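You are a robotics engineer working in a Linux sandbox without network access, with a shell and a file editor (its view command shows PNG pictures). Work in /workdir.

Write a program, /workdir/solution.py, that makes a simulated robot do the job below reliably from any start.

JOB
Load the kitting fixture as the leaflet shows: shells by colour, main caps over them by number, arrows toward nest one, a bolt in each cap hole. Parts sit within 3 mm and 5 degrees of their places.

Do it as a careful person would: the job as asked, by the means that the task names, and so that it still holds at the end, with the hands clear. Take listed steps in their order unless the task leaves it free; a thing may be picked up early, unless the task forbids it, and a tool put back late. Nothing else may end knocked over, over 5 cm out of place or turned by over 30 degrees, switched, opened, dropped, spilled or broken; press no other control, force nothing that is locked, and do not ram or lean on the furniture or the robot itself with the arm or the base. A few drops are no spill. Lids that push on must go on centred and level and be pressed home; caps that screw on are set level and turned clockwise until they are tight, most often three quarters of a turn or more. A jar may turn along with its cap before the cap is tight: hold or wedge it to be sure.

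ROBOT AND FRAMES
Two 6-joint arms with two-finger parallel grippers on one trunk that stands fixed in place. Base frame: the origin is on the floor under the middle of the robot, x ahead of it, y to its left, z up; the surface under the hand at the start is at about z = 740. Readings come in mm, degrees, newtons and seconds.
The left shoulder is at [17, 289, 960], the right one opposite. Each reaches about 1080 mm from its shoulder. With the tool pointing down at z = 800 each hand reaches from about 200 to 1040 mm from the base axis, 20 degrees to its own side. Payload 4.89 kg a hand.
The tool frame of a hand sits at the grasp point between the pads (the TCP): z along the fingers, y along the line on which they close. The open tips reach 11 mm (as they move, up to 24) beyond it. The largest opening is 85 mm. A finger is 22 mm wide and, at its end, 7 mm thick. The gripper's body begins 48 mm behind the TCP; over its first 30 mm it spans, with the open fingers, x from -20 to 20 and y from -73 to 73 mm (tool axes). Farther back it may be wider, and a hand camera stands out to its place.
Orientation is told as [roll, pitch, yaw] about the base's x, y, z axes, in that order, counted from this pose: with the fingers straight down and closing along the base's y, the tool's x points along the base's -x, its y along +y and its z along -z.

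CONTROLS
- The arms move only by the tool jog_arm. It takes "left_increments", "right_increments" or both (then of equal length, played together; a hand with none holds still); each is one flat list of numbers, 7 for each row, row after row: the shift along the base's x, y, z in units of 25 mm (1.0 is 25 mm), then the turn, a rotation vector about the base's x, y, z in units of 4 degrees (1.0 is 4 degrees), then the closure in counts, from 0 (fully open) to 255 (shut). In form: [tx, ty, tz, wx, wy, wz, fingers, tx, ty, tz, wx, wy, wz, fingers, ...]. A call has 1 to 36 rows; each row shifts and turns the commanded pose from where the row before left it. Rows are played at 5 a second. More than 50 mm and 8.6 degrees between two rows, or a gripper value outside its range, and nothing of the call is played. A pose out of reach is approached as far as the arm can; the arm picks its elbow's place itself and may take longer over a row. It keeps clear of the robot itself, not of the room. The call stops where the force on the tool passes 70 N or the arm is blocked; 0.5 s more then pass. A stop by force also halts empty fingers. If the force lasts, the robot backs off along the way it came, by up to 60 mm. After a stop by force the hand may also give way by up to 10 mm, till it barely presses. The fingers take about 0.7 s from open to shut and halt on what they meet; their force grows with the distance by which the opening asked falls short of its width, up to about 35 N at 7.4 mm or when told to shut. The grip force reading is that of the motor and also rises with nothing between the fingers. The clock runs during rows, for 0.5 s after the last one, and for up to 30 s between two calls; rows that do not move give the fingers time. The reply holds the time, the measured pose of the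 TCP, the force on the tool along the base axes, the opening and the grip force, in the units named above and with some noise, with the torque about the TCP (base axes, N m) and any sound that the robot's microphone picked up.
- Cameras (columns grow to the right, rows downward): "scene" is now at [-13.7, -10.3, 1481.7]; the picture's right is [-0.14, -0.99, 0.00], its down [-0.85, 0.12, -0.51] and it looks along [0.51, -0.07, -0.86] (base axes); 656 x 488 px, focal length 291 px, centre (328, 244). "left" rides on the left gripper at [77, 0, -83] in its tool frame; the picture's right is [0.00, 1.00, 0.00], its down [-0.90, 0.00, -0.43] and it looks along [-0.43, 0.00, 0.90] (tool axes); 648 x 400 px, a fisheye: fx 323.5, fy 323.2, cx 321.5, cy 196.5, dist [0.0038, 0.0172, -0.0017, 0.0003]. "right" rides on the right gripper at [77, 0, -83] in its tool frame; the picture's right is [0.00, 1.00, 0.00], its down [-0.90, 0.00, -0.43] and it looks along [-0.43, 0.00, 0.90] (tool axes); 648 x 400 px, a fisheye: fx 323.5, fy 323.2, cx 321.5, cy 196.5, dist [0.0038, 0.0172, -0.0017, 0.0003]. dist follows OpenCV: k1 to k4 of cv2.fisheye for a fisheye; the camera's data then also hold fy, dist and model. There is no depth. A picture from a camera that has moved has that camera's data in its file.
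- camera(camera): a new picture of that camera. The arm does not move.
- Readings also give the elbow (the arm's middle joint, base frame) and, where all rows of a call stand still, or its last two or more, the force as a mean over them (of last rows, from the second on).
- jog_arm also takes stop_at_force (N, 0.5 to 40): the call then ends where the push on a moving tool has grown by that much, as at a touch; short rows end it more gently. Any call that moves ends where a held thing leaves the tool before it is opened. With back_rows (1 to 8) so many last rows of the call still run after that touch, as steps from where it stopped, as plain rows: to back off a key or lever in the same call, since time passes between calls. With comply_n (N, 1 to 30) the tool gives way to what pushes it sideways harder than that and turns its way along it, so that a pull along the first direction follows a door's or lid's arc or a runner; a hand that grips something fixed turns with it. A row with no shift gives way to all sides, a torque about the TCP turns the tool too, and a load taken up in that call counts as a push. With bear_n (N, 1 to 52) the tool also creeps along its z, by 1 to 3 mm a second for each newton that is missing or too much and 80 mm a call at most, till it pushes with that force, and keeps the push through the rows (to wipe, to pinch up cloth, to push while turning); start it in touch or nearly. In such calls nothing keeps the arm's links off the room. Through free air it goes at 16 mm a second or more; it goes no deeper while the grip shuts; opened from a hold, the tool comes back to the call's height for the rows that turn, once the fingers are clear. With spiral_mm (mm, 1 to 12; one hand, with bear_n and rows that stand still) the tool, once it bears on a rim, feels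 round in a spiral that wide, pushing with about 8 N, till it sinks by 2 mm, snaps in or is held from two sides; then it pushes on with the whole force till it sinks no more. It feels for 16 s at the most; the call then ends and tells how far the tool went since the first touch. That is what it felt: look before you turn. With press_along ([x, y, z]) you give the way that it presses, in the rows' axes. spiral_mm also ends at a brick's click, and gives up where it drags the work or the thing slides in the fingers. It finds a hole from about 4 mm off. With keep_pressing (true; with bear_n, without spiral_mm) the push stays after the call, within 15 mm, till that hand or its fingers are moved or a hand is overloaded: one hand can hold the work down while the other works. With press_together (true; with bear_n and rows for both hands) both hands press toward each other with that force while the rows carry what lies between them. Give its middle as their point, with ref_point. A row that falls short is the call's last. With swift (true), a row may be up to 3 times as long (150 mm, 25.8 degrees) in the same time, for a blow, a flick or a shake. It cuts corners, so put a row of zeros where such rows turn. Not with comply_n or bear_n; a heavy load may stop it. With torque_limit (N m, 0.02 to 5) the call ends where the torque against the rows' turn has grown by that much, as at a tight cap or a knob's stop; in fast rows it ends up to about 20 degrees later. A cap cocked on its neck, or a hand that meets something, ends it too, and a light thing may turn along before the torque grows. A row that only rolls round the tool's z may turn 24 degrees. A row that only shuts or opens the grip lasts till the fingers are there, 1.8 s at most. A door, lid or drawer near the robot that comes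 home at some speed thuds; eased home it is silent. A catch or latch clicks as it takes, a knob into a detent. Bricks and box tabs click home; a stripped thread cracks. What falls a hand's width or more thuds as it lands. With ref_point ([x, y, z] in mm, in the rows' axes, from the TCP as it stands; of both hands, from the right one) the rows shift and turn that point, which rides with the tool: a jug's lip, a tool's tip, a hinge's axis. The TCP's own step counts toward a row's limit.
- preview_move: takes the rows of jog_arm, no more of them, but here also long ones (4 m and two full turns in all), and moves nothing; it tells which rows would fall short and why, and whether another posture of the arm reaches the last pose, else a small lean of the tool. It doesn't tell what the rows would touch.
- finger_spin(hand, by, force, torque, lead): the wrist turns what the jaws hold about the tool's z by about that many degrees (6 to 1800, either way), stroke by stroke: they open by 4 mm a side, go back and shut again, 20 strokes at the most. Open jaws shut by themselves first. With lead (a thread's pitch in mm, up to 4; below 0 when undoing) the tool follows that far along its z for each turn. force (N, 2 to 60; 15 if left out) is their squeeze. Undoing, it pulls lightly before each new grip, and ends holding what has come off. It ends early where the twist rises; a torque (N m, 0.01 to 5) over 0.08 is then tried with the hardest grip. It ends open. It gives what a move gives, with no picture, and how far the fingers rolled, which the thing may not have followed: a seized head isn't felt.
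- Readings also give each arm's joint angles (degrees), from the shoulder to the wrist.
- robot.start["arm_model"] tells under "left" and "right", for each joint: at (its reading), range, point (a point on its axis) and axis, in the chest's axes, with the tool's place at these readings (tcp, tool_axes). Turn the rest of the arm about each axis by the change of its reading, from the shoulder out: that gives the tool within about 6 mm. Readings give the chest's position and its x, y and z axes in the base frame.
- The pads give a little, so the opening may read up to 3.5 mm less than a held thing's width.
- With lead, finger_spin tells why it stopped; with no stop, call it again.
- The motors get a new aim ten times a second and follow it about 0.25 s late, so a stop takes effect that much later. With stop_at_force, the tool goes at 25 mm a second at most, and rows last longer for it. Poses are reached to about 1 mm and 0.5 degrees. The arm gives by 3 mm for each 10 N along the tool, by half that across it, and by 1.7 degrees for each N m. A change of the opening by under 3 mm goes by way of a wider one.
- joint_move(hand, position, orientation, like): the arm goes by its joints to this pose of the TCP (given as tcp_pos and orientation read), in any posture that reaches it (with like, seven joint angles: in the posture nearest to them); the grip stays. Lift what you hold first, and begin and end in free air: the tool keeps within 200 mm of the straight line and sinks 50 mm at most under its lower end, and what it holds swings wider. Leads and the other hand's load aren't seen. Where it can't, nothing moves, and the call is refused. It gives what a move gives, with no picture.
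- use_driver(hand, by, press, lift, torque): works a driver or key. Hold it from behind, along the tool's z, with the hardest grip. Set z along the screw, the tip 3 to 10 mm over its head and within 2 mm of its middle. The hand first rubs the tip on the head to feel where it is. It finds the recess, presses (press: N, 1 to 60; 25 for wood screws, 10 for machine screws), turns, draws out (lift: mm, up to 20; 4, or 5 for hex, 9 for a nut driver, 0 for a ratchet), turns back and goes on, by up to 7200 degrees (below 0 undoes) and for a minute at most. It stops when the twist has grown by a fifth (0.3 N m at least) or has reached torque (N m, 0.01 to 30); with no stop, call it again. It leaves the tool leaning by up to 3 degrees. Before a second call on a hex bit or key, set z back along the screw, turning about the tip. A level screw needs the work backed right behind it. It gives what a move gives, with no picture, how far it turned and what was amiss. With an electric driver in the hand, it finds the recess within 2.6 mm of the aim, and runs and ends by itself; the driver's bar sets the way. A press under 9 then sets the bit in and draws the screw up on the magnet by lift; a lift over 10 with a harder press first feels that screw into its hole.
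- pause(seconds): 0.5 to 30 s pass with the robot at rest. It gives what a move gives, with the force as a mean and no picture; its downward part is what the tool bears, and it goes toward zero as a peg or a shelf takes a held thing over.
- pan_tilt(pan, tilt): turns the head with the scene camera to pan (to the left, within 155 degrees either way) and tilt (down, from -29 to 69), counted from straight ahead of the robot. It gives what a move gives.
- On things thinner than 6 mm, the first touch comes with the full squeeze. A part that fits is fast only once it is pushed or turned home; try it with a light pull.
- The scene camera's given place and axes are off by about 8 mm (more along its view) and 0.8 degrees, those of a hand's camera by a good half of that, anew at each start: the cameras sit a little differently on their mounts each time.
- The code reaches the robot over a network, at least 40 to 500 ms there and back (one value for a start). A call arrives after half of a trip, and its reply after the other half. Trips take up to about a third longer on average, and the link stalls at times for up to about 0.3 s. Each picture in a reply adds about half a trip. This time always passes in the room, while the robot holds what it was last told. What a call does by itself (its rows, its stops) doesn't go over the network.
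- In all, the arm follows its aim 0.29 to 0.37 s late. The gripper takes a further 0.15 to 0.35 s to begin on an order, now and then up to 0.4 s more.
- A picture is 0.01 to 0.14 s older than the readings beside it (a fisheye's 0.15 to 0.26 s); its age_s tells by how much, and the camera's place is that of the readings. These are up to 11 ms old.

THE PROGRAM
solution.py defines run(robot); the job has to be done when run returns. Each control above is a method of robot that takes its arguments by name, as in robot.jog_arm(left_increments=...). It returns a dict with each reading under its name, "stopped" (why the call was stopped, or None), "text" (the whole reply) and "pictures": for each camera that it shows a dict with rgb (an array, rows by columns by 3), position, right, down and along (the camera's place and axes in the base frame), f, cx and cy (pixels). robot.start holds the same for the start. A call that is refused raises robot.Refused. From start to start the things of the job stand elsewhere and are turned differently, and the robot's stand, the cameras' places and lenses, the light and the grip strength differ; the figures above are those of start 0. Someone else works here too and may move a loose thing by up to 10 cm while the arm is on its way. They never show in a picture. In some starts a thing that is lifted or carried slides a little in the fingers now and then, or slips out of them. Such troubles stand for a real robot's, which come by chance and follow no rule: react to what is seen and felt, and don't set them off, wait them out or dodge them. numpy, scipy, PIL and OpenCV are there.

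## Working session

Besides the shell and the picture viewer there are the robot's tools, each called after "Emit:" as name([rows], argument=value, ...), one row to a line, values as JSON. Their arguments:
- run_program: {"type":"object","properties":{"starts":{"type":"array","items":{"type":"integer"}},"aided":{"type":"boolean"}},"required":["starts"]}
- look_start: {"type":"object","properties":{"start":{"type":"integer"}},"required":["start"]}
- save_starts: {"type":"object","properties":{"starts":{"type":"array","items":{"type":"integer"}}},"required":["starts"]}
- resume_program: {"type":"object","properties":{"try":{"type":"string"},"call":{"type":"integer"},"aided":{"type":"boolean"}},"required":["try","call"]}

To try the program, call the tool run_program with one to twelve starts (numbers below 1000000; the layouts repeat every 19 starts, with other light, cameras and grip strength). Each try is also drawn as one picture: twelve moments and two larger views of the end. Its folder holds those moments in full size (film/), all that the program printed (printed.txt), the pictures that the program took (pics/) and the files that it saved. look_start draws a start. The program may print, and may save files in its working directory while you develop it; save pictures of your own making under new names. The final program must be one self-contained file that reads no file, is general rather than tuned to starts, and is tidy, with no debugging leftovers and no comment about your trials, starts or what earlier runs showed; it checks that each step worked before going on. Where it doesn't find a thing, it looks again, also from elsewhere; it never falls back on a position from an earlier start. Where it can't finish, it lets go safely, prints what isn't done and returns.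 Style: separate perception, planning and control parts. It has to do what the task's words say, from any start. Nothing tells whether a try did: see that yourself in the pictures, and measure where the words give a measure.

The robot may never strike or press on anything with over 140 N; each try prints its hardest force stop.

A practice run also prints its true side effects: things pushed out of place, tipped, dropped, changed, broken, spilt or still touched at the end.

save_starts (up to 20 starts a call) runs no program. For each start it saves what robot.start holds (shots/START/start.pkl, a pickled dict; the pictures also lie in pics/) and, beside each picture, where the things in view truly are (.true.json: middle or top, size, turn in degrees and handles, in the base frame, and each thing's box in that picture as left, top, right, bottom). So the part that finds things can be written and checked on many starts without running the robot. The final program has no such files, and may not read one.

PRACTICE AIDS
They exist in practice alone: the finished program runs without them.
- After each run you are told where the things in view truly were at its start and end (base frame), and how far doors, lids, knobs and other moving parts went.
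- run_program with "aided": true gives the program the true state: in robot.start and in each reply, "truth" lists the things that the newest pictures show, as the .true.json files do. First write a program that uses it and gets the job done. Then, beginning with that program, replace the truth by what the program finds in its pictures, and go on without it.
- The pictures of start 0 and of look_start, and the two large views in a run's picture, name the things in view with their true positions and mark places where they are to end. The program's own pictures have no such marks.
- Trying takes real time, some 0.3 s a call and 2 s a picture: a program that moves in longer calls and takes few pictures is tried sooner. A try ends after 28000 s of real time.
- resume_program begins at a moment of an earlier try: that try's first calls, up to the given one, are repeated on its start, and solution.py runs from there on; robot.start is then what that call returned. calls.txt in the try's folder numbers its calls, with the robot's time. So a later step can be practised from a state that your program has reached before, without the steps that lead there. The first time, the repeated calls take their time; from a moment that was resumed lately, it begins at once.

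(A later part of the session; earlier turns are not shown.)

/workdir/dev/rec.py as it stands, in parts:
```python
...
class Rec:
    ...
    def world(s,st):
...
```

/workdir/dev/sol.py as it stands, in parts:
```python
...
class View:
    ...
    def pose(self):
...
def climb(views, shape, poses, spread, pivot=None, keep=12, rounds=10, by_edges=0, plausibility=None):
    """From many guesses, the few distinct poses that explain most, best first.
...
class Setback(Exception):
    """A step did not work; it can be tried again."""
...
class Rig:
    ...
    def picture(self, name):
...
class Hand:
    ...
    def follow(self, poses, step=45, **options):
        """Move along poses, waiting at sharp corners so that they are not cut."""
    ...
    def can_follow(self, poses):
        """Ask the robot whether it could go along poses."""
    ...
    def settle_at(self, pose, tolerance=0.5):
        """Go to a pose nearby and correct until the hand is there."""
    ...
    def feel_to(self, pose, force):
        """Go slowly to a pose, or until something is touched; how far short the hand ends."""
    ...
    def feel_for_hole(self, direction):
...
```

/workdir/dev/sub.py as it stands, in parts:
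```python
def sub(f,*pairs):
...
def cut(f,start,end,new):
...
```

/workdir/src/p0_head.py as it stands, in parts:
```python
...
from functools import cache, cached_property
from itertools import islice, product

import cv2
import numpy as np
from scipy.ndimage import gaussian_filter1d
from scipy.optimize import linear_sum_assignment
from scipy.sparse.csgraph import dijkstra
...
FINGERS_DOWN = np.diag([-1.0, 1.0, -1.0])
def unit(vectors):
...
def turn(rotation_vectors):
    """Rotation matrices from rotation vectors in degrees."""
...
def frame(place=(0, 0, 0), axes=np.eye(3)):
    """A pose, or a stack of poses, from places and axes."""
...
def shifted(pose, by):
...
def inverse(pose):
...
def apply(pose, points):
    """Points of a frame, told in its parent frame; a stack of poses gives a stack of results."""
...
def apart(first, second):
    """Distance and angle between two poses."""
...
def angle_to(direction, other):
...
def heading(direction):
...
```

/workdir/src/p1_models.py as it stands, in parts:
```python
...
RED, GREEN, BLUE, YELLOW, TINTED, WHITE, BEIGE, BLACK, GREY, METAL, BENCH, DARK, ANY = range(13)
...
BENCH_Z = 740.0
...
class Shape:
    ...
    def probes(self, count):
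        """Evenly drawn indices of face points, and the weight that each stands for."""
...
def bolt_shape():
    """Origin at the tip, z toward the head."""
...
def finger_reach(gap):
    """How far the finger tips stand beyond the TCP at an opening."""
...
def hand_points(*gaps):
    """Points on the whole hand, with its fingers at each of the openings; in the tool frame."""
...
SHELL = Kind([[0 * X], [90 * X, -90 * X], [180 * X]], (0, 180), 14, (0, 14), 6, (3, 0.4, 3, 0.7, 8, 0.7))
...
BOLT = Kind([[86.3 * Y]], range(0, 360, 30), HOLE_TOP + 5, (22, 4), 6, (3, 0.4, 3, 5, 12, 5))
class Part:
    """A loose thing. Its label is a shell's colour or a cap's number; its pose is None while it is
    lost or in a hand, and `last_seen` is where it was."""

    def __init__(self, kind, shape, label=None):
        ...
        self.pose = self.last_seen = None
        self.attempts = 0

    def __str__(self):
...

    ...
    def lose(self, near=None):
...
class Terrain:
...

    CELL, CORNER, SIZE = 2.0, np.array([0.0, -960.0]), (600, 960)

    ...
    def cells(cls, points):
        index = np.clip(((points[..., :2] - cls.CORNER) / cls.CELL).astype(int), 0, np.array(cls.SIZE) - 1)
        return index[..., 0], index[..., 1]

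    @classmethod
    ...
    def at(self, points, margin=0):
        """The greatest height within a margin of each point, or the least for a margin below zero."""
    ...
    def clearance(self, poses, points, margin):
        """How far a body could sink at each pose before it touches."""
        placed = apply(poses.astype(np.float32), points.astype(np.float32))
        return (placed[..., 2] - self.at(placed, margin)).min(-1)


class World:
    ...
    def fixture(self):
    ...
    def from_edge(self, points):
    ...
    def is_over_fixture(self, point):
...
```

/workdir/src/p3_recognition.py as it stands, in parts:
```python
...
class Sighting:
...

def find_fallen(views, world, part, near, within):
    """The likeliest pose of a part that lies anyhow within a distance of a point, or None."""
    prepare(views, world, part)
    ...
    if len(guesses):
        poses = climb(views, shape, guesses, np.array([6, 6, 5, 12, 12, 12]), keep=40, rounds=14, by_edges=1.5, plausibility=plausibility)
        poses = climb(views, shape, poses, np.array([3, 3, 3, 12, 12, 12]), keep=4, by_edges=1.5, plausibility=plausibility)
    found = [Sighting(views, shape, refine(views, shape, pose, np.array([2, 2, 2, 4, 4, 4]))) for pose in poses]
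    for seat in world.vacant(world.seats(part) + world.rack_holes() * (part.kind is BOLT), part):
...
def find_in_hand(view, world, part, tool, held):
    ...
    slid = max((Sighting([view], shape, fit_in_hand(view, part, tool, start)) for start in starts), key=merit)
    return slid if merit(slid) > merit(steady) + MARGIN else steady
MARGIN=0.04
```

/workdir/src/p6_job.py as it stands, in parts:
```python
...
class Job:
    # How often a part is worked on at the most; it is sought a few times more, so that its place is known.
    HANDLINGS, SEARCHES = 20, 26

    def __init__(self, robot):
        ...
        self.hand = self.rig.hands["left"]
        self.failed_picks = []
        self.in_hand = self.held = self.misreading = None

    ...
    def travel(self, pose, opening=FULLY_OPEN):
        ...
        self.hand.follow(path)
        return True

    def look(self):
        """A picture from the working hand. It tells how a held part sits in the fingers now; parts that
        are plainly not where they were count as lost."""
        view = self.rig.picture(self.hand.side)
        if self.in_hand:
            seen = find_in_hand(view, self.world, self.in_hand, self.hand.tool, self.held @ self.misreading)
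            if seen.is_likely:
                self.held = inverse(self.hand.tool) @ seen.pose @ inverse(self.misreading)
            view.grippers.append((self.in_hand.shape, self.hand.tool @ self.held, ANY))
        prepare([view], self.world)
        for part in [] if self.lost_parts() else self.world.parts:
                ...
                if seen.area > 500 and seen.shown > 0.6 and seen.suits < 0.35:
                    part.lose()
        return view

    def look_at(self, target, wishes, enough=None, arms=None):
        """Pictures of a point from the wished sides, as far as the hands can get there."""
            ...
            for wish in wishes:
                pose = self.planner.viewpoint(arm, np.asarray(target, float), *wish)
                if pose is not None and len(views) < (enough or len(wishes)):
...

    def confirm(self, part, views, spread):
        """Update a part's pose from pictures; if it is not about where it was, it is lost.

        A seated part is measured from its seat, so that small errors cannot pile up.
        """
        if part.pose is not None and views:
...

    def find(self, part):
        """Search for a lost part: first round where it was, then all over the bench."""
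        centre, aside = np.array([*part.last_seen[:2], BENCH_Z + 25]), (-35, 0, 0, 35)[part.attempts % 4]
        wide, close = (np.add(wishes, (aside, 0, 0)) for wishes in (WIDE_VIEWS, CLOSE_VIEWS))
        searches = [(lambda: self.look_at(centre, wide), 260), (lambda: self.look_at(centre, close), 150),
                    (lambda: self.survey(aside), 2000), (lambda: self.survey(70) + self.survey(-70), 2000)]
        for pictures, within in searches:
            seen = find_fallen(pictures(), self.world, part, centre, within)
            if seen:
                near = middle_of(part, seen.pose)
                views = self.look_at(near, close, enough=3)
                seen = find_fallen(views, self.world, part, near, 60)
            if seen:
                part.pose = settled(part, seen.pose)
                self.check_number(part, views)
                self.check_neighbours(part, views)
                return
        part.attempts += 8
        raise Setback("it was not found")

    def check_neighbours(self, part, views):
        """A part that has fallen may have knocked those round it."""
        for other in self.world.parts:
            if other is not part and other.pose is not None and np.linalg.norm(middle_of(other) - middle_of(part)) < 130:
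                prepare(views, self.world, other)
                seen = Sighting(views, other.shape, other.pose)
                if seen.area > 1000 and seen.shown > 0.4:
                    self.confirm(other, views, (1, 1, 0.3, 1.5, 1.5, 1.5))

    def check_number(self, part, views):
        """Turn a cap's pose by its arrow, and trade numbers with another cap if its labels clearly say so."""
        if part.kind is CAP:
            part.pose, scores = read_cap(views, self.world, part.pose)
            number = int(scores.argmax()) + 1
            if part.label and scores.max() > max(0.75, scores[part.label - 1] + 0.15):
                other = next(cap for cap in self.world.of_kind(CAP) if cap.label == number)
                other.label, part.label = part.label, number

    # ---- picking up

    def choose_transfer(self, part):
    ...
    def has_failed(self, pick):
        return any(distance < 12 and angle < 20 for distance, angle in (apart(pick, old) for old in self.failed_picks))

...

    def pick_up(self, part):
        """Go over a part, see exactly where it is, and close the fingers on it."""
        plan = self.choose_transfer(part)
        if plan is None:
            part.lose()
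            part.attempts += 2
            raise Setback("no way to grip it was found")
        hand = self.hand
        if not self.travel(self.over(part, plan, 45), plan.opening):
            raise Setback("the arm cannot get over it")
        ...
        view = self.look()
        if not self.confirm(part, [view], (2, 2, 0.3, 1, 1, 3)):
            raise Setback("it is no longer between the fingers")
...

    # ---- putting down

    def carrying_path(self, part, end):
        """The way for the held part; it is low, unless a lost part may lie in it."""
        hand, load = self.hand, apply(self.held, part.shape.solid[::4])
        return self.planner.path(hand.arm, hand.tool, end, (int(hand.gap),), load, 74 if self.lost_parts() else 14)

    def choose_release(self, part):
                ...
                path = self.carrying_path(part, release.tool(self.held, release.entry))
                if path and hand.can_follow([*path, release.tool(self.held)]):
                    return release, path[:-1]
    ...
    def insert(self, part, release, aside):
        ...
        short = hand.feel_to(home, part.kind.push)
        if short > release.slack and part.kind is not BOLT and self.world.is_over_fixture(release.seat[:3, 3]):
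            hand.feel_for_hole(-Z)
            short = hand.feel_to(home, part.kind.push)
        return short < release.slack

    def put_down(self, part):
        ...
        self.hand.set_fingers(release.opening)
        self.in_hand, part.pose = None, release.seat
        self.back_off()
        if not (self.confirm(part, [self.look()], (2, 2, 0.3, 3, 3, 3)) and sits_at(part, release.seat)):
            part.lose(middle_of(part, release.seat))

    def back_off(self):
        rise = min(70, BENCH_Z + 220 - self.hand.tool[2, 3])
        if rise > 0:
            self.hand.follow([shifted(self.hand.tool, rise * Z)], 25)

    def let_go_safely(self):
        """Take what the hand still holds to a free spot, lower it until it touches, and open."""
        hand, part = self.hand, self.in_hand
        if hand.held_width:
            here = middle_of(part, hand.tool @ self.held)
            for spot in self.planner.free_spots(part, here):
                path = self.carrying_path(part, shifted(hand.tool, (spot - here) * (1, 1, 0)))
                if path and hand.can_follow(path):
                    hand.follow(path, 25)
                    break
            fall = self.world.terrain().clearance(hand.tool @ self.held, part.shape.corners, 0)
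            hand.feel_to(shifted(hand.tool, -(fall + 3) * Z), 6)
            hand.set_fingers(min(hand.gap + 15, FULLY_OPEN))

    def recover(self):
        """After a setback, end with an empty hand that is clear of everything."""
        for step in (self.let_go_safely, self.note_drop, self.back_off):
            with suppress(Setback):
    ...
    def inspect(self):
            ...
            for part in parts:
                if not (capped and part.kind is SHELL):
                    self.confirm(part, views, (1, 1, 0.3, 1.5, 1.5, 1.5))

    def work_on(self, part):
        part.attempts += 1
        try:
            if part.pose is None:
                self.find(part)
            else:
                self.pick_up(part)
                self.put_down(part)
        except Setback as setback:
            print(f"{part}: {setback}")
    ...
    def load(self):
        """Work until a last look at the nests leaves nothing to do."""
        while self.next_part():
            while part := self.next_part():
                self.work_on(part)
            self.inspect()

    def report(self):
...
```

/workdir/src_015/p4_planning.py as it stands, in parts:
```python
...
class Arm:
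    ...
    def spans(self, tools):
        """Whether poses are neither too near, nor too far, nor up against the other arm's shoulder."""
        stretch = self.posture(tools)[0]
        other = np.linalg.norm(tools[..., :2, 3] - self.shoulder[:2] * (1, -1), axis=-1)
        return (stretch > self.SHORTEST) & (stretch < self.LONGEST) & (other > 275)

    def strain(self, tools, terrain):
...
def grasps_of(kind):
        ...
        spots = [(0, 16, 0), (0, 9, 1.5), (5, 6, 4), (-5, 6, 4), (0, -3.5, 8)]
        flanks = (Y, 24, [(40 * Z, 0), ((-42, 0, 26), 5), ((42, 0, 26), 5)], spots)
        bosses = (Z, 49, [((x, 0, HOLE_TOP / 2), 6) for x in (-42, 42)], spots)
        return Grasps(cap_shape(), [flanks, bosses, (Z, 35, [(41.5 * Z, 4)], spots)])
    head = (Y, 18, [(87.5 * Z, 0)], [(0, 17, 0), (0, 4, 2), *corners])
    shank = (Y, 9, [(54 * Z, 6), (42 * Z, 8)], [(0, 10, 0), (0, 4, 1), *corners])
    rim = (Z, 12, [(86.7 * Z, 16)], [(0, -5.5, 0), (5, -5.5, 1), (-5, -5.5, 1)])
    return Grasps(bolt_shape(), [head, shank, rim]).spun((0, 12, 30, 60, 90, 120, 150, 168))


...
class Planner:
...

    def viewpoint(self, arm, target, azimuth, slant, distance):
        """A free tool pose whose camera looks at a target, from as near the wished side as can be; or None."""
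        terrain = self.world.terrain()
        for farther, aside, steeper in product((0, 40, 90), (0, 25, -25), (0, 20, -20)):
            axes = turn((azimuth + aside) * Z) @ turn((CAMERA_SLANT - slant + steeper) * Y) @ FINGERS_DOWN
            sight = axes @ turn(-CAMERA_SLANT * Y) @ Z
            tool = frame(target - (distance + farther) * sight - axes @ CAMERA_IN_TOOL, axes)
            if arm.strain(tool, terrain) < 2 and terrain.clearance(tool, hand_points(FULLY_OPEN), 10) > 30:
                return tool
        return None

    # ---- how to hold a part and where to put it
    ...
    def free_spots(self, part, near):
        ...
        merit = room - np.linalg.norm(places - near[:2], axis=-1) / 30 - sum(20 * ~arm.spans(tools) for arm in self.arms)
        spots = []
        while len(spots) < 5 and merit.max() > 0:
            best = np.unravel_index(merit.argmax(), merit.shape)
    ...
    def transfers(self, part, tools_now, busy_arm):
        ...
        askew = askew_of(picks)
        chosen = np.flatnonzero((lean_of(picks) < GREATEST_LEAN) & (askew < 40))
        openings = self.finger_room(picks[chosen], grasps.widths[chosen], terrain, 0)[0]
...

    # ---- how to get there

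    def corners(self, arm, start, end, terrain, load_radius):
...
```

```bash
cd /workdir; cat > /tmp/e4.py <<'EOF'
import sys; sys.path.insert(0,'dev')
from sub import *
sub('src/p1_models.py',
('''        index = np.clip(((points[..., :2] - cls.CORNER) / cls.CELL).astype(int), 0, np.array(cls.SIZE) - 1)
        return index[..., 0], index[..., 1]
''','''        return tuple(np.clip((points[..., i] - cls.CORNER[i]) / cls.CELL, 0, cls.SIZE[i] - 1).astype(np.int16)
                     for i in (0, 1))
'''),
('2.0, np.array([0.0, -960.0]), (600, 960)','2.0, (0.0, -960.0), (600, 960)'),
('''        placed = apply(poses.astype(np.float32), points.astype(np.float32))
        return (placed[..., 2] - self.at(placed, margin)).min(-1)
''','''        if poses.ndim == 3 and len(poses) > 200:
            return np.concatenate([self.clearance(some, points, margin) for some in np.array_split(poses, 2)])
        placed = apply(poses.astype(np.float32), points.astype(np.float32))
        return (placed[..., 2] - self.at(placed, margin)).min(-1)

    def share_in_sight(self, eye, points):
        """The share of some points that can be seen from a place."""
        rays = points + np.arange(8, 130, 3)[:, None, None] * unit(eye - points)
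        return np.mean((rays[..., 2] > self.at(rays) - 2).all(0))
'''))
sub('src/p3_recognition.py',('MARGIN else steady\nMARGIN=0.04\n','0.04 else steady\n'),
('''def find_fallen(views, world, part, near, within):
    """The likeliest pose of a part that lies anyhow within a distance of a point, or None."""''',
'''def find_fallen(views, world, part, near, within, hints=()):
    """The likeliest pose of a part that lies anyhow within a distance of a point, or None.

    The hints are poses that are worth a closer look.
    """'''),
('''        poses = climb(views, shape, guesses, np.array([6, 6, 5, 12, 12, 12]), keep=40, rounds=14, by_edges=1.5, plausibility=plausibility)
        poses = climb(views, shape, poses, np.array([3, 3, 3, 12, 12, 12]), keep=4, by_edges=1.5, plausibility=plausibility)
''','''        poses = climb(views, shape, guesses, np.array([6, 6, 5, 12, 12, 12]), None, 40, 14, 1.5, plausibility)
        poses = climb(views, shape, np.array([*poses, *hints]), np.array([3, 3, 3, 12, 12, 12]), None, 4, 10, 1.5, plausibility)
'''))
sub('src/p4_planning.py',
('''        """Whether poses are neither too near, nor too far, nor up against the other arm's shoulder."""
        stretch = self.posture(tools)[0]
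        other = np.linalg.norm(tools[..., :2, 3] - self.shoulder[:2] * (1, -1), axis=-1)
        return (stretch > self.SHORTEST) & (stretch < self.LONGEST) & (other > 275)
''','''        """Whether poses are neither too near, nor too far, nor up against the trunk or the other arm's shoulder."""
        stretch, middle = self.posture(tools)[0], self.wrist(tools)[0]
        other = self.shoulder[:2] * (1, -1) + (113, -56 * self.sign)
        clear = np.minimum(*(np.linalg.norm(point[..., :2] - other, axis=-1) for point in (tools[..., :3, 3], middle))) > 220
        clear &= (middle[..., 0] > 185) | (np.abs(middle[..., 1]) > 260)
        return (stretch > self.SHORTEST) & (stretch < self.LONGEST) & clear
'''),
('''[(40 * Z, 0), ((-42, 0, 26), 5), ((42, 0, 26), 5)], spots)''','''[(40 * Z, 0), *(((x, 0, z), 5) for x, z in ((-42, 26), (-22, 40), (22, 40), (42, 26)))], spots)'''),
('''    head = (Y, 18, [(87.5 * Z, 0)], [(0, 17, 0), (0, 4, 2), *corners])
    shank = (Y, 9, [(54 * Z, 6), (42 * Z, 8)], [(0, 10, 0), (0, 4, 1), *corners])
    rim = (Z, 12, [(86.7 * Z, 16)], [(0, -5.5, 0), (5, -5.5, 1), (-5, -5.5, 1)])
    return Grasps(bolt_shape(), [head, shank, rim]).spun((0, 12, 30, 60, 90, 120, 150, 168))
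''','''    flange = (Y, 18, [(82 * Z, 0)], [(0, 11.5, 0), (0, 5, 6), (4.5, 6.5, 9), (-4.5, 6.5, 9)])
    shank = (Y, 9, [(57 * Z, 3), (44 * Z, 7), (25 * Z, 12)], [(0, 10, 0), (0, 4, 1), (6, 5, 2), (-6, 5, 2)])
    grasps = Grasps(bolt_shape(), [flange, shank]).spun((0, 12, 30, 60, 90, 120, 150, 168))
    seen_end_on = angle_to(pads_of(grasps.tools)[:, :3, 2], -Z) < 30
    grasps.costs += 30 * seen_end_on
    return grasps
'''),
('(askew < 40))','(askew < 50))'),
('''    def viewpoint(self, arm, target, azimuth, slant, distance):
        """A free tool pose whose camera looks at a target, from as near the wished side as can be; or None."""
        terrain = self.world.terrain()
        for farther, aside, steeper in product((0, 40, 90), (0, 25, -25), (0, 20, -20)):
            axes = turn((azimuth + aside) * Z) @ turn((CAMERA_SLANT - slant + steeper) * Y) @ FINGERS_DOWN
            sight = axes @ turn(-CAMERA_SLANT * Y) @ Z
            tool = frame(target - (distance + farther) * sight - axes @ CAMERA_IN_TOOL, axes)
            if arm.strain(tool, terrain) < 2 and terrain.clearance(tool, hand_points(FULLY_OPEN), 10) > 30:
                return tool
        return None
''','''    def viewpoint(self, arm, target, wish, marks=None):
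        """A free tool pose whose camera looks at a target, as near to the wished view as can be; or None.

        If marks are given, most of them have to be in sight from there.
        """
        terrain, (azimuth, slant, distance) = self.world.terrain(), wish
        for farther, aside, steeper in product((0, 40, 90), (0, 25, -25), (0, 20, -20)):
            axes = turn((azimuth + aside) * Z) @ turn((CAMERA_SLANT - slant + steeper) * Y) @ FINGERS_DOWN
            eye = target - (distance + farther) * axes @ turn(-CAMERA_SLANT * Y) @ Z
            tool = frame(eye - axes @ CAMERA_IN_TOOL, axes)
            if (arm.strain(tool, terrain) < 2 and terrain.clearance(tool, hand_points(FULLY_OPEN), 10) > 30
                    and (marks is None or terrain.share_in_sight(eye, marks) > 0.6)):
                return tool
        return None
'''),
('''        spots = []
        while len(spots) < 5''','''        for used in part.laid_at:
            merit -= 12 * (np.linalg.norm(places - used[:2], axis=-1) < 90)
        spots = []
        while len(spots) < 5'''),
('''    # ---- how to get there
''','''    # ---- how to free a part that cannot be gripped where it lies

    def slides(self, part, terrain):
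        """Ways in which a part is free to slide, each with the length that gives it the most room, and a cost."""
        lengths, points = np.arange(0, 161, 8), part.shape.solid[::7]
        for way in turn(np.outer(np.arange(0, 360, 22.5), Z)) @ self.world.fixture[:3, 0]:
            poses = shifted(part.pose, np.outer(lengths, way))
            placed, sunk = apply(poses, points), -terrain.clearance(poses, points, -2)
            inland = self.world.from_edge(placed).min(1)
            free = np.logical_and.accumulate((sunk < max(sunk[0], 0) + 2.5) & (inland >= min(inland[0], 40)))
            level = np.minimum(terrain.at(placed).max(1), placed[0, :, 2].min())
            crowded = np.mean([terrain.at(placed, margin) > level[:, None] + 3 for margin in (10, 24)], axis=(0, 2))
            costs = np.where(free & (lengths >= 24), 16 * crowded + lengths / 50, np.inf)
            if np.isfinite(costs.min()):
                yield way, lengths[costs.argmin()], costs.min()

    def pushes(self, part):
        """Ways to push a part with shut fingers, cheapest first: an arm, and the tool's poses at both ends."""
        others, whole, found = self.world.terrain(part), self.world.terrain(), []
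        points = apply(part.pose, part.shape.points)
        aims = [(apply(part.pose, part.shape.middle), 0), (points[points[:, 2] > points[:, 2].max() - 3].mean(0), 1)]
        for (way, length, cost), (aim, aim_cost), yaw, lean in product(
                self.slides(part, others), aims, range(0, 360, 90), (0, 12, 24)):
            axes = turn((heading(way) + yaw) * Z) @ turn(-lean * Y) @ FINGERS_DOWN
            tips = aim * (1, 1, 0) + np.outer(np.arange(-part.shape.radius - 30, length + 20, 4), way)
            line = frame(tips, axes) @ frame(-finger_reach(0) * Z)
            over_others, over_all = (-terrain.clearance(line, hand_points(0), 2) for terrain in (others, whole))
            count = length // 4 + 3
            starts = np.arange(len(line) - count)
            heights = np.maximum(sliding_window_view(over_others, count + 1).max(1), over_all[starts]) + 1.5
            bites = over_all[starts + 3] - heights
            best = bites.argmax()
            ends = shifted(line[[best, best + count]], heights[best] * Z)
            for arm in self.arms if bites[best] > 3 else []:
                found.append((cost + aim_cost + lean / 12 + max(9 - bites[best], 0)
                              + arm.strain_with_lift(ends, others).sum(), arm, *ends))
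        return [push[1:] for push in sorted(found, key=lambda push: push[0]) if np.isfinite(push[0])]

    # ---- how to get there
'''))
sub('src/p0_head.py',('import numpy as np\n','import numpy as np\nfrom numpy.lib.stride_tricks import sliding_window_view\n'))
sub('src/p1_models.py',('''        self.attempts = 0
''','''        self.attempts, self.laid_at = 0, []
'''),
('''lost or in a hand, and `last_seen` is where it was."""''','''lost or in a hand, and `last_seen` is where it was. `laid_at` lists where it has been put down."""'''))

sub('src/p6_job.py',
('''    # How often a part is worked on at the most; it is sought a few times more, so that its place is known.
    HANDLINGS, SEARCHES = 20, 26
''','''    # How often a part is worked on in a round at the most; it is sought a few times more, so that its place is known.
    ROUNDS, HANDLINGS, SEARCHES = 4, 14, 17
'''),
('''        self.failed_picks = []
''','''        self.misses, self.asides = [], cycle((0, -35, 0, 35))
'''),
('''        """A picture from the working hand. It tells how a held part sits in the fingers now; parts that
        are plainly not where they were count as lost."""
        view = self.rig.picture(self.hand.side)
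        if self.in_hand:
            seen = find_in_hand(view, self.world, self.in_hand, self.hand.tool, self.held @ self.misreading)
            if seen.is_likely:
                self.held = inverse(self.hand.tool) @ seen.pose @ inverse(self.misreading)
            view.grippers.append((self.in_hand.shape, self.hand.tool @ self.held, ANY))
''','''        """A picture from the working hand. It tells how a held part sits in the fingers now; parts that
        are plainly not where they were count as lost."""
        view = self.rig.picture(self.hand.side)
        if self.in_hand:
            self.measure_hold(self.in_hand, view)
'''),
('''    def look_at(self, target, wishes, enough=None, arms=None):''','''    def measure_hold(self, part, view):
        """Update how the part sits in the fingers. A bolt that cannot be made out well is not fit to be put in."""
        tool, before = self.hand.tool, self.held
        seen = find_in_hand(view, self.world, part, tool, before @ self.misreading)
        if seen.is_likely:
            self.held = inverse(tool) @ seen.pose @ inverse(self.misreading)
        view.grippers.append((part.shape, tool @ self.held, ANY))
        if part.kind is BOLT and seen.traced < (0.62 if apart(before, self.held)[0] > 6 else 0.4):
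            raise Setback("it has slid in the fingers")

    def look_at(self, target, wishes, enough=None, arms=None, marks=None):'''),
('pose = self.planner.viewpoint(arm, np.asarray(target, float), *wish)','pose = self.planner.viewpoint(arm, np.asarray(target, float), wish, marks)'),
)
cut('src/p6_job.py','    def find(self, part):','    def check_number(','''    def find(self, part):
        """Search for a lost part: first round where it was, then all over the bench."""
        centre, aside = np.array([*part.last_seen[:2], BENCH_Z + 25]), next(self.asides)
        wide, close = (np.add(wishes, (aside, 0, 0)) for wishes in (WIDE_VIEWS, CLOSE_VIEWS))
        searches = [(lambda: self.look_at(centre, wide), 260), (lambda: self.look_at(centre, close), 150),
                    (lambda: self.survey(aside), 2000), (lambda: self.survey(70) + self.survey(-70), 2000)]
        for pictures, within in searches:
            views = pictures()
            self.drop_missing(views)
            seen = find_fallen(views, self.world, part, centre, within)
            if seen:
                near, marks = middle_of(part, seen.pose), apply(seen.pose, part.shape.points[part.shape.probes(30)[0]])
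                views.sort(key=lambda view: -Sighting([view], part.shape, seen.pose).area)
                views = views[:2] + self.look_at(near, close, enough=3, marks=marks)
                seen = find_fallen(views, self.world, part, near, 60, [seen.pose])
            if seen:
                part.pose = settled(part, seen.pose)
                self.check_number(part, views)
                self.check_neighbours(part, views)
                return
        part.attempts += 8
        raise Setback("it was not found")

    def drop_missing(self, views):
        """A part that has fallen may have knocked another away; that one counts as lost too."""
        for part in self.world.parts:
            if part.pose is not None and not self.world.is_seated(part):
                prepare(views, self.world, part)
                seen = Sighting(views, part.shape, part.pose)
                if seen.area > 1000 and seen.shown > 0.5 and seen.suits < 0.6 and seen.traced < 0.35:
                    part.lose()

    def check_neighbours(self, part, views):
        """Measure anew the parts round one that has fallen."""
        for other in self.world.parts:
            if other is not part and other.pose is not None and np.linalg.norm(middle_of(other) - middle_of(part)) < 130:
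                prepare(views, self.world, other)
                seen = Sighting(views, other.shape, other.pose)
                if seen.area > 1000 and seen.shown > 0.4:
                    self.confirm(other, views, (1, 1, 0.3, 1.5, 1.5, 1.5))

''')
sub('src/p6_job.py',
('''    def confirm(self, part, views, spread):
        """Update a part's pose from pictures; if it is not about where it was, it is lost.

        A seated part is measured from its seat, so that small errors cannot pile up.
        """''','''    def confirm(self, part, views, spread, trusting=False):
        """Update a part's pose from pictures; if it is not about where it was, it is lost.

        When `trusting`, it keeps its pose unless the pictures speak against that.
        A seated part is measured from its seat, so that small errors cannot pile up.
        """'''),
('''                return True
            part.lose()
        return False
''','''                return True
            if trusting and (seen.is_likely or seen.shown < 0.3):
                return True
            part.lose()
        return False
'''),
('for old in self.failed_picks))','for old in self.misses))'),
('''    def pick_up(self, part):
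        """Go over a part, see exactly where it is, and close the fingers on it."""
        plan = self.choose_transfer(part)
        if plan is None:
            part.lose()
            part.attempts += 2
            raise Setback("no way to grip it was found")
        hand = self.hand
''','''    def miss(self, part, pick, reason):
        self.misses.append(pick)
        part.lose()
        raise Setback(reason)

    def pick_up(self, part, plan):
        """Go over a part, see exactly where it is, and close the fingers on it."""
        hand = self.hand
'''),
('''            part.lose()
            self.failed_picks.append(plan.pick)
            raise Setback("the fingers met something on the way down")
''','''            self.miss(part, plan.pick, "the fingers met something on the way down")
'''),
('(2, 2, 0.3, 1, 1, 3)):','(2, 2, 0.3, 1, 1, 3), trusting=True):'),
('''            part.lose()
            raise Setback("the fingers did not get hold of it")
''','''            self.miss(part, plan.pick, "the fingers did not get hold of it")
'''),
('''    # ---- putting down

    def carrying_path(self, part, end):
        """The way for the held part; it is low, unless a lost part may lie in it."""
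        hand, load = self.hand, apply(self.held, part.shape.solid[::4])
        return self.planner.path(hand.arm, hand.tool, end, (int(hand.gap),), load, 74 if self.lost_parts() else 14)
''','''    def push_free(self, part):
        """Push a part gently to where it has more room; False if there is no way to."""
        for arm, start, end in islice((push for push in self.planner.pushes(part) if not self.has_failed(push[1])), 12):
            self.use(arm)
            hand, above = self.hand, shifted(start, 40 * Z)
            there = self.path_to(hand, above, 0)
            if there and hand.can_follow([*there, start, end, shifted(end, 70 * Z)]) and self.travel(above, 0):
                self.misses.append(start)
                hand.settle_at(above, 1)
                if hand.feel_to(start, 8) < 3:
                    hand.feel_to(end, 15)
                part.lose(middle_of(part) + (hand.tool[:3, 3] - start[:3, 3]) * (1, 1, 0))
                self.back_off()
                return True
        return False

    # ---- putting down

    def carrying_path(self, part, end, room=14):
        """The way for the held part; it is low, unless a lost part may lie in it."""
        hand, load = self.hand, apply(self.held, part.shape.solid[::4])
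        return self.planner.path(hand.arm, hand.tool, end, (int(hand.gap),), load, 74 if self.lost_parts() else room)
'''),
('''                if path and hand.can_follow([*path, release.tool(self.held)]):''','''                place = release.tool(self.held)
                if path and hand.can_follow([*path, place, shifted(place, 70 * Z)]):'''),
('''        if short > release.slack and part.kind is not BOLT and self.world.is_over_fixture(release.seat[:3, 3]):
            hand.feel_for_hole(-Z)
            short = hand.feel_to(home, part.kind.push)
        return short < release.slack
''','''        if part.kind is BOLT and release.entry > 10:
            return self.check_bolt(release) and short < release.slack
        if short > release.slack and self.world.is_over_fixture(release.seat[:3, 3]):
            hand.feel_for_hole(-Z)
            short = hand.feel_to(home, part.kind.push)
        return short < release.slack

    def check_bolt(self, release):
        """Whether the held bolt is in line with its hole. If its tip stands on the face round the hole,
        the height of that face tells by how much the pictures misread its distance."""
        eye, tool = self.look().pose[:3, 3], self.hand.tool
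        tip, reading = (tool @ self.held)[:3, 3], self.held @ self.misreading
        over_face = tip[2] - self.world.terrain().at(release.seat[:3, 3], 6)
        if abs(over_face) < 7:
            self.held = inverse(tool) @ shifted(tool @ self.held, (tip - eye) * over_face / (eye[2] - tip[2]))
            self.misreading = inverse(self.held) @ reading
        return np.linalg.norm((tip - release.seat[:3, 3])[:2]) < 10
'''),
('''        self.in_hand, part.pose = None, release.seat
        self.back_off()
        if not (self.confirm(part, [self.look()], (2, 2, 0.3, 3, 3, 3)) and sits_at(part, release.seat)):
            part.lose(middle_of(part, release.seat))

    def back_off(self):
        rise = min(70, BENCH_Z + 220 - self.hand.tool[2, 3])
        if rise > 0:
            self.hand.follow([shifted(self.hand.tool, rise * Z)], 25)
''','''        self.in_hand, part.pose = None, release.seat
        part.laid_at.append(middle_of(part))
        self.back_off()
        view = self.look()
        if self.confirm(part, [view], (2, 2, 0.3, 3, 3, 3)) and sits_at(part, release.seat):
            self.check_number(part, [view])
        else:
            part.lose(middle_of(part, release.seat))

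    def back_off(self):
        rise = min(70, BENCH_Z + 220 - self.hand.tool[2, 3])
        if rise > 0:
            self.hand.follow([shifted(self.hand.tool, rise * Z)], 25)

    def get_clear(self):
        """Lift the hand; where the robot is in its own way, first move gently out toward the arm's side."""
        for _ in range(4):
            hand = self.hand
            if hand.can_follow([shifted(hand.tool, rise * Z) for rise in (35, 70)]):
                return self.back_off()
            outward = hand.arm.parked[:3, 3] * (1, 0.3, 0) + 150 * X - hand.tool[:3, 3] * (1, 1, 0)
            hand.feel_to(shifted(hand.tool, 40 * unit(outward)), 8)
'''),
('path = self.carrying_path(part, shifted(hand.tool, (spot - here) * (1, 1, 0)))','path = self.carrying_path(part, shifted(hand.tool, (spot - here) * (1, 1, 0)), 35)'),
('for step in (self.let_go_safely, self.note_drop, self.back_off):','for step in (self.let_go_safely, self.note_drop, self.get_clear):'),
('''                if not (capped and part.kind is SHELL):
                    self.confirm(part, views, (1, 1, 0.3, 1.5, 1.5, 1.5))

    def work_on(self, part):
        part.attempts += 1
        try:
            if part.pose is None:
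                self.find(part)
            else:
                self.pick_up(part)
                self.put_down(part)
''','''                if not (capped and part.kind is SHELL) and self.confirm(part, views, (1, 1, 0.3, 1.5, 1.5, 1.5)):
                    self.check_number(part, views)

    def advance(self, part):
        """Take a part to its seat or a step nearer. After two misses, or where there is no grip, push it free."""
        misses = sum(np.linalg.norm((pick[:3, 3] - middle_of(part))[:2]) < 75 for pick in self.misses)
        if misses % 3 == 2 and self.push_free(part):
            return
        plan = self.choose_transfer(part)
        if plan:
            self.pick_up(part, plan)
            self.put_down(part)
        elif not self.push_free(part):
            part.lose()
            part.attempts += 3
            raise Setback("no way to grip it was found")

    def work_on(self, part):
        part.attempts += 1
        try:
            if part.pose is None:
                self.find(part)
            else:
                self.advance(part)
'''),
('''        """Work until a last look at the nests leaves nothing to do."""
        while self.next_part():
            while part := self.next_part():
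                self.work_on(part)
            self.inspect()
''','''        """Work in rounds until a last look at the nests leaves nothing to do."""
        for _ in range(self.ROUNDS):
            for part in self.world.parts:
                part.attempts = 0
            while self.next_part():
                while part := self.next_part():
                    self.work_on(part)
                self.inspect()
'''))
sub('src/p0_head.py',('import islice, product','import cycle, islice, product'))
EOF
python /tmp/e4.py && python dev/build.py && sed -i 's/vs,w,p,args,T=r.unpack(r.calls\[c\[.i.\]\]); args=args\[:2\]/vs,w,p,args,T=r.unpack(r.calls[c["i"]]); args=args[:2]/' dev/k3.py; export OMP_NUM_THREADS=1 OPENBLAS_NUM_THREADS=1; (python dev/k3.py 0/1 'within<300' > /tmp/kfull2.txt 2>&1 &); cat dev/j6.py; cat dev/ev.sh
```

```text
# offline: random resting poses near things; does a chain of transfers reach the seat?
from rec import *
import time
st=pickle.load(open('shots/0/start.pkl','rb'))
def world_at(run,vid,F=None):
    r=Rec(run); return r.world(r.views[vid][6])
def chain(w,p,verbose=False):
    arms=[Arm(s,st) for s in ('left','right')]; pl=Planner(w,arms); steps=[]
    for k in range(6):
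        got=None
        for gi,opts in enumerate(pl.transfers(p,{a.side:a.parked for a in arms},arms[0])):
            for plan,rel in islice(opts,40):
                if pl.path(plan.arm,plan.pick,shifted(rel.tool(inverse(plan.grasp)),70*Z),(int(plan.width),)): got=plan,rel; break
            if got: break
        if not got: steps.append('NONE'); return steps
        plan,rel=got; p.attempts+=1
        p.pose=settled(p,rel.seat); u=p.pose[2,:3]; m=apply(inverse(w.fixture),apply(p.pose,p.shape.middle))
        steps.append('%s w%d l%d>%d %s(%d,%d)'%(plan.arm.side[0],plan.width,lean_of(plan.pick),lean_of(rel.tool(inverse(plan.grasp))),'xyz'[np.abs(u).argmax()],m[0],m[1]))
        if w.is_seated(p): return steps
    return steps+['LOOP']
if __name__=='__main__':
  rng=np.random.default_rng(int(sys.argv[3]) if len(sys.argv)>3 else 0); kind=KIND[sys.argv[1]]
  runs=['014_start%d'%i for i in (1,2,4,6,7,8)]+['013_start0','013_start3','013_start5']
  for run in runs:
    r=Rec(run)
    for k in range(int(sys.argv[2])):
        ids=[i for i,v in r.views.items() if v[8] and KIND[v[6]['parts'][v[8][0]][0]] is kind and sum(q[2] is None for q in v[6]['parts'])==1]
        if not ids: continue
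        v=r.views[rng.choice(ids)]; w=r.world(v[6]); p=w.parts[v[8][0]]; ter=w.terrain(p)
        while True:
            rest=kind.rests[rng.integers(len(kind.rests))] if kind is not CAP else kind.rests[rng.choice([3,4,3,4,3,4,1,5])]
            m=apply(w.fixture,(rng.uniform(-260,200),rng.uniform(-420,420),0)); yaw=rng.choice([rng.uniform(0,360),90*rng.integers(4)])
            T=resting(p.shape,turn(yaw*Z)@rest); T=shifted(T,(m-apply(T,p.shape.middle))*(1,1,0)); c=apply(T,p.shape.solid)
            if w.from_edge(c).min()<5 or (ter.at(c,0)>741).any(): continue
            if rng.random()<.7:   # slide it up to the nearest thing
                d=turn(90*rng.integers(4)*Z)@X
                for n in range(80):
                    if ter.clearance(shifted(T,d*(n+1)),p.shape.solid,0)<-.5: break
                else: continue
                T=shifted(T,d*n)
                if w.from_edge(apply(T,p.shape.solid)).min()<5: continue
            break
        p.pose=T; t=time.time(); m=apply(inverse(w.fixture),apply(T,p.shape.middle))
        print(run[-6:],w.fixture[:2,3].round(),'at',m.round(),'up',T[2,:3].round(),'yaw',round(yaw),'|',' | '.join(chain(w,p)),'%.0fs'%(time.time()-t),flush=True)
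#!/bin/bash
# events of a run
grep -h "PRINT\|LOST\|!call\|find_fallen\|Error\|DROP" "$@" | sed 's/jog_arm stopped in row/row/; s/the commanded pose.*None/ /; s/the held thing left the tool/LEFT/' | cut -c1-200
```

```bash
cd /workdir; tail -3 /tmp/kfull2.txt; wc -l src/*.py; ls runs | tail -20; free -m; ps aux | grep python | head
```

```text
7 012_start3 shell 260 70 [533.6 130.2 764.5] tilt 80 s0.99 a0.05 e0.57 n399 [([585.0, 7.0, 787.0], 90.0, 0)]
8 012_start3 shell 60 73 [519.6  10.3 765.8] tilt 175 s0.92 a0.05 e0.54 n3578 []
9 012_start3 shell 60 79 [522.1  10.1 766.7] tilt 171 s0.95 a0.10 e0.55 n2030 []
   109 src/p0_head.py
   464 src/p1_models.py
   372 src/p2_perception.py
   325 src/p3_recognition.py
   380 src/p4_planning.py
   150 src/p5_control.py
   555 src/p6_job.py
  2355 total
013_start3
013_start5
014_start1
014_start2
014_start4
014_start6
014_start7
014_start8
015_start10
015_start11
015_start12
015_start13
015_start14
015_start15
015_start16
015_start17
015_start18
015_start19
015_start22
015_start9
               total        used        free      shared  buff/cache   available
Mem:            3987         616        3117          13         487        3370
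Swap:              0           0           0
agent     3798  0.0  0.0   4320  2660 ?        S    05:13   0:00 grep python
```

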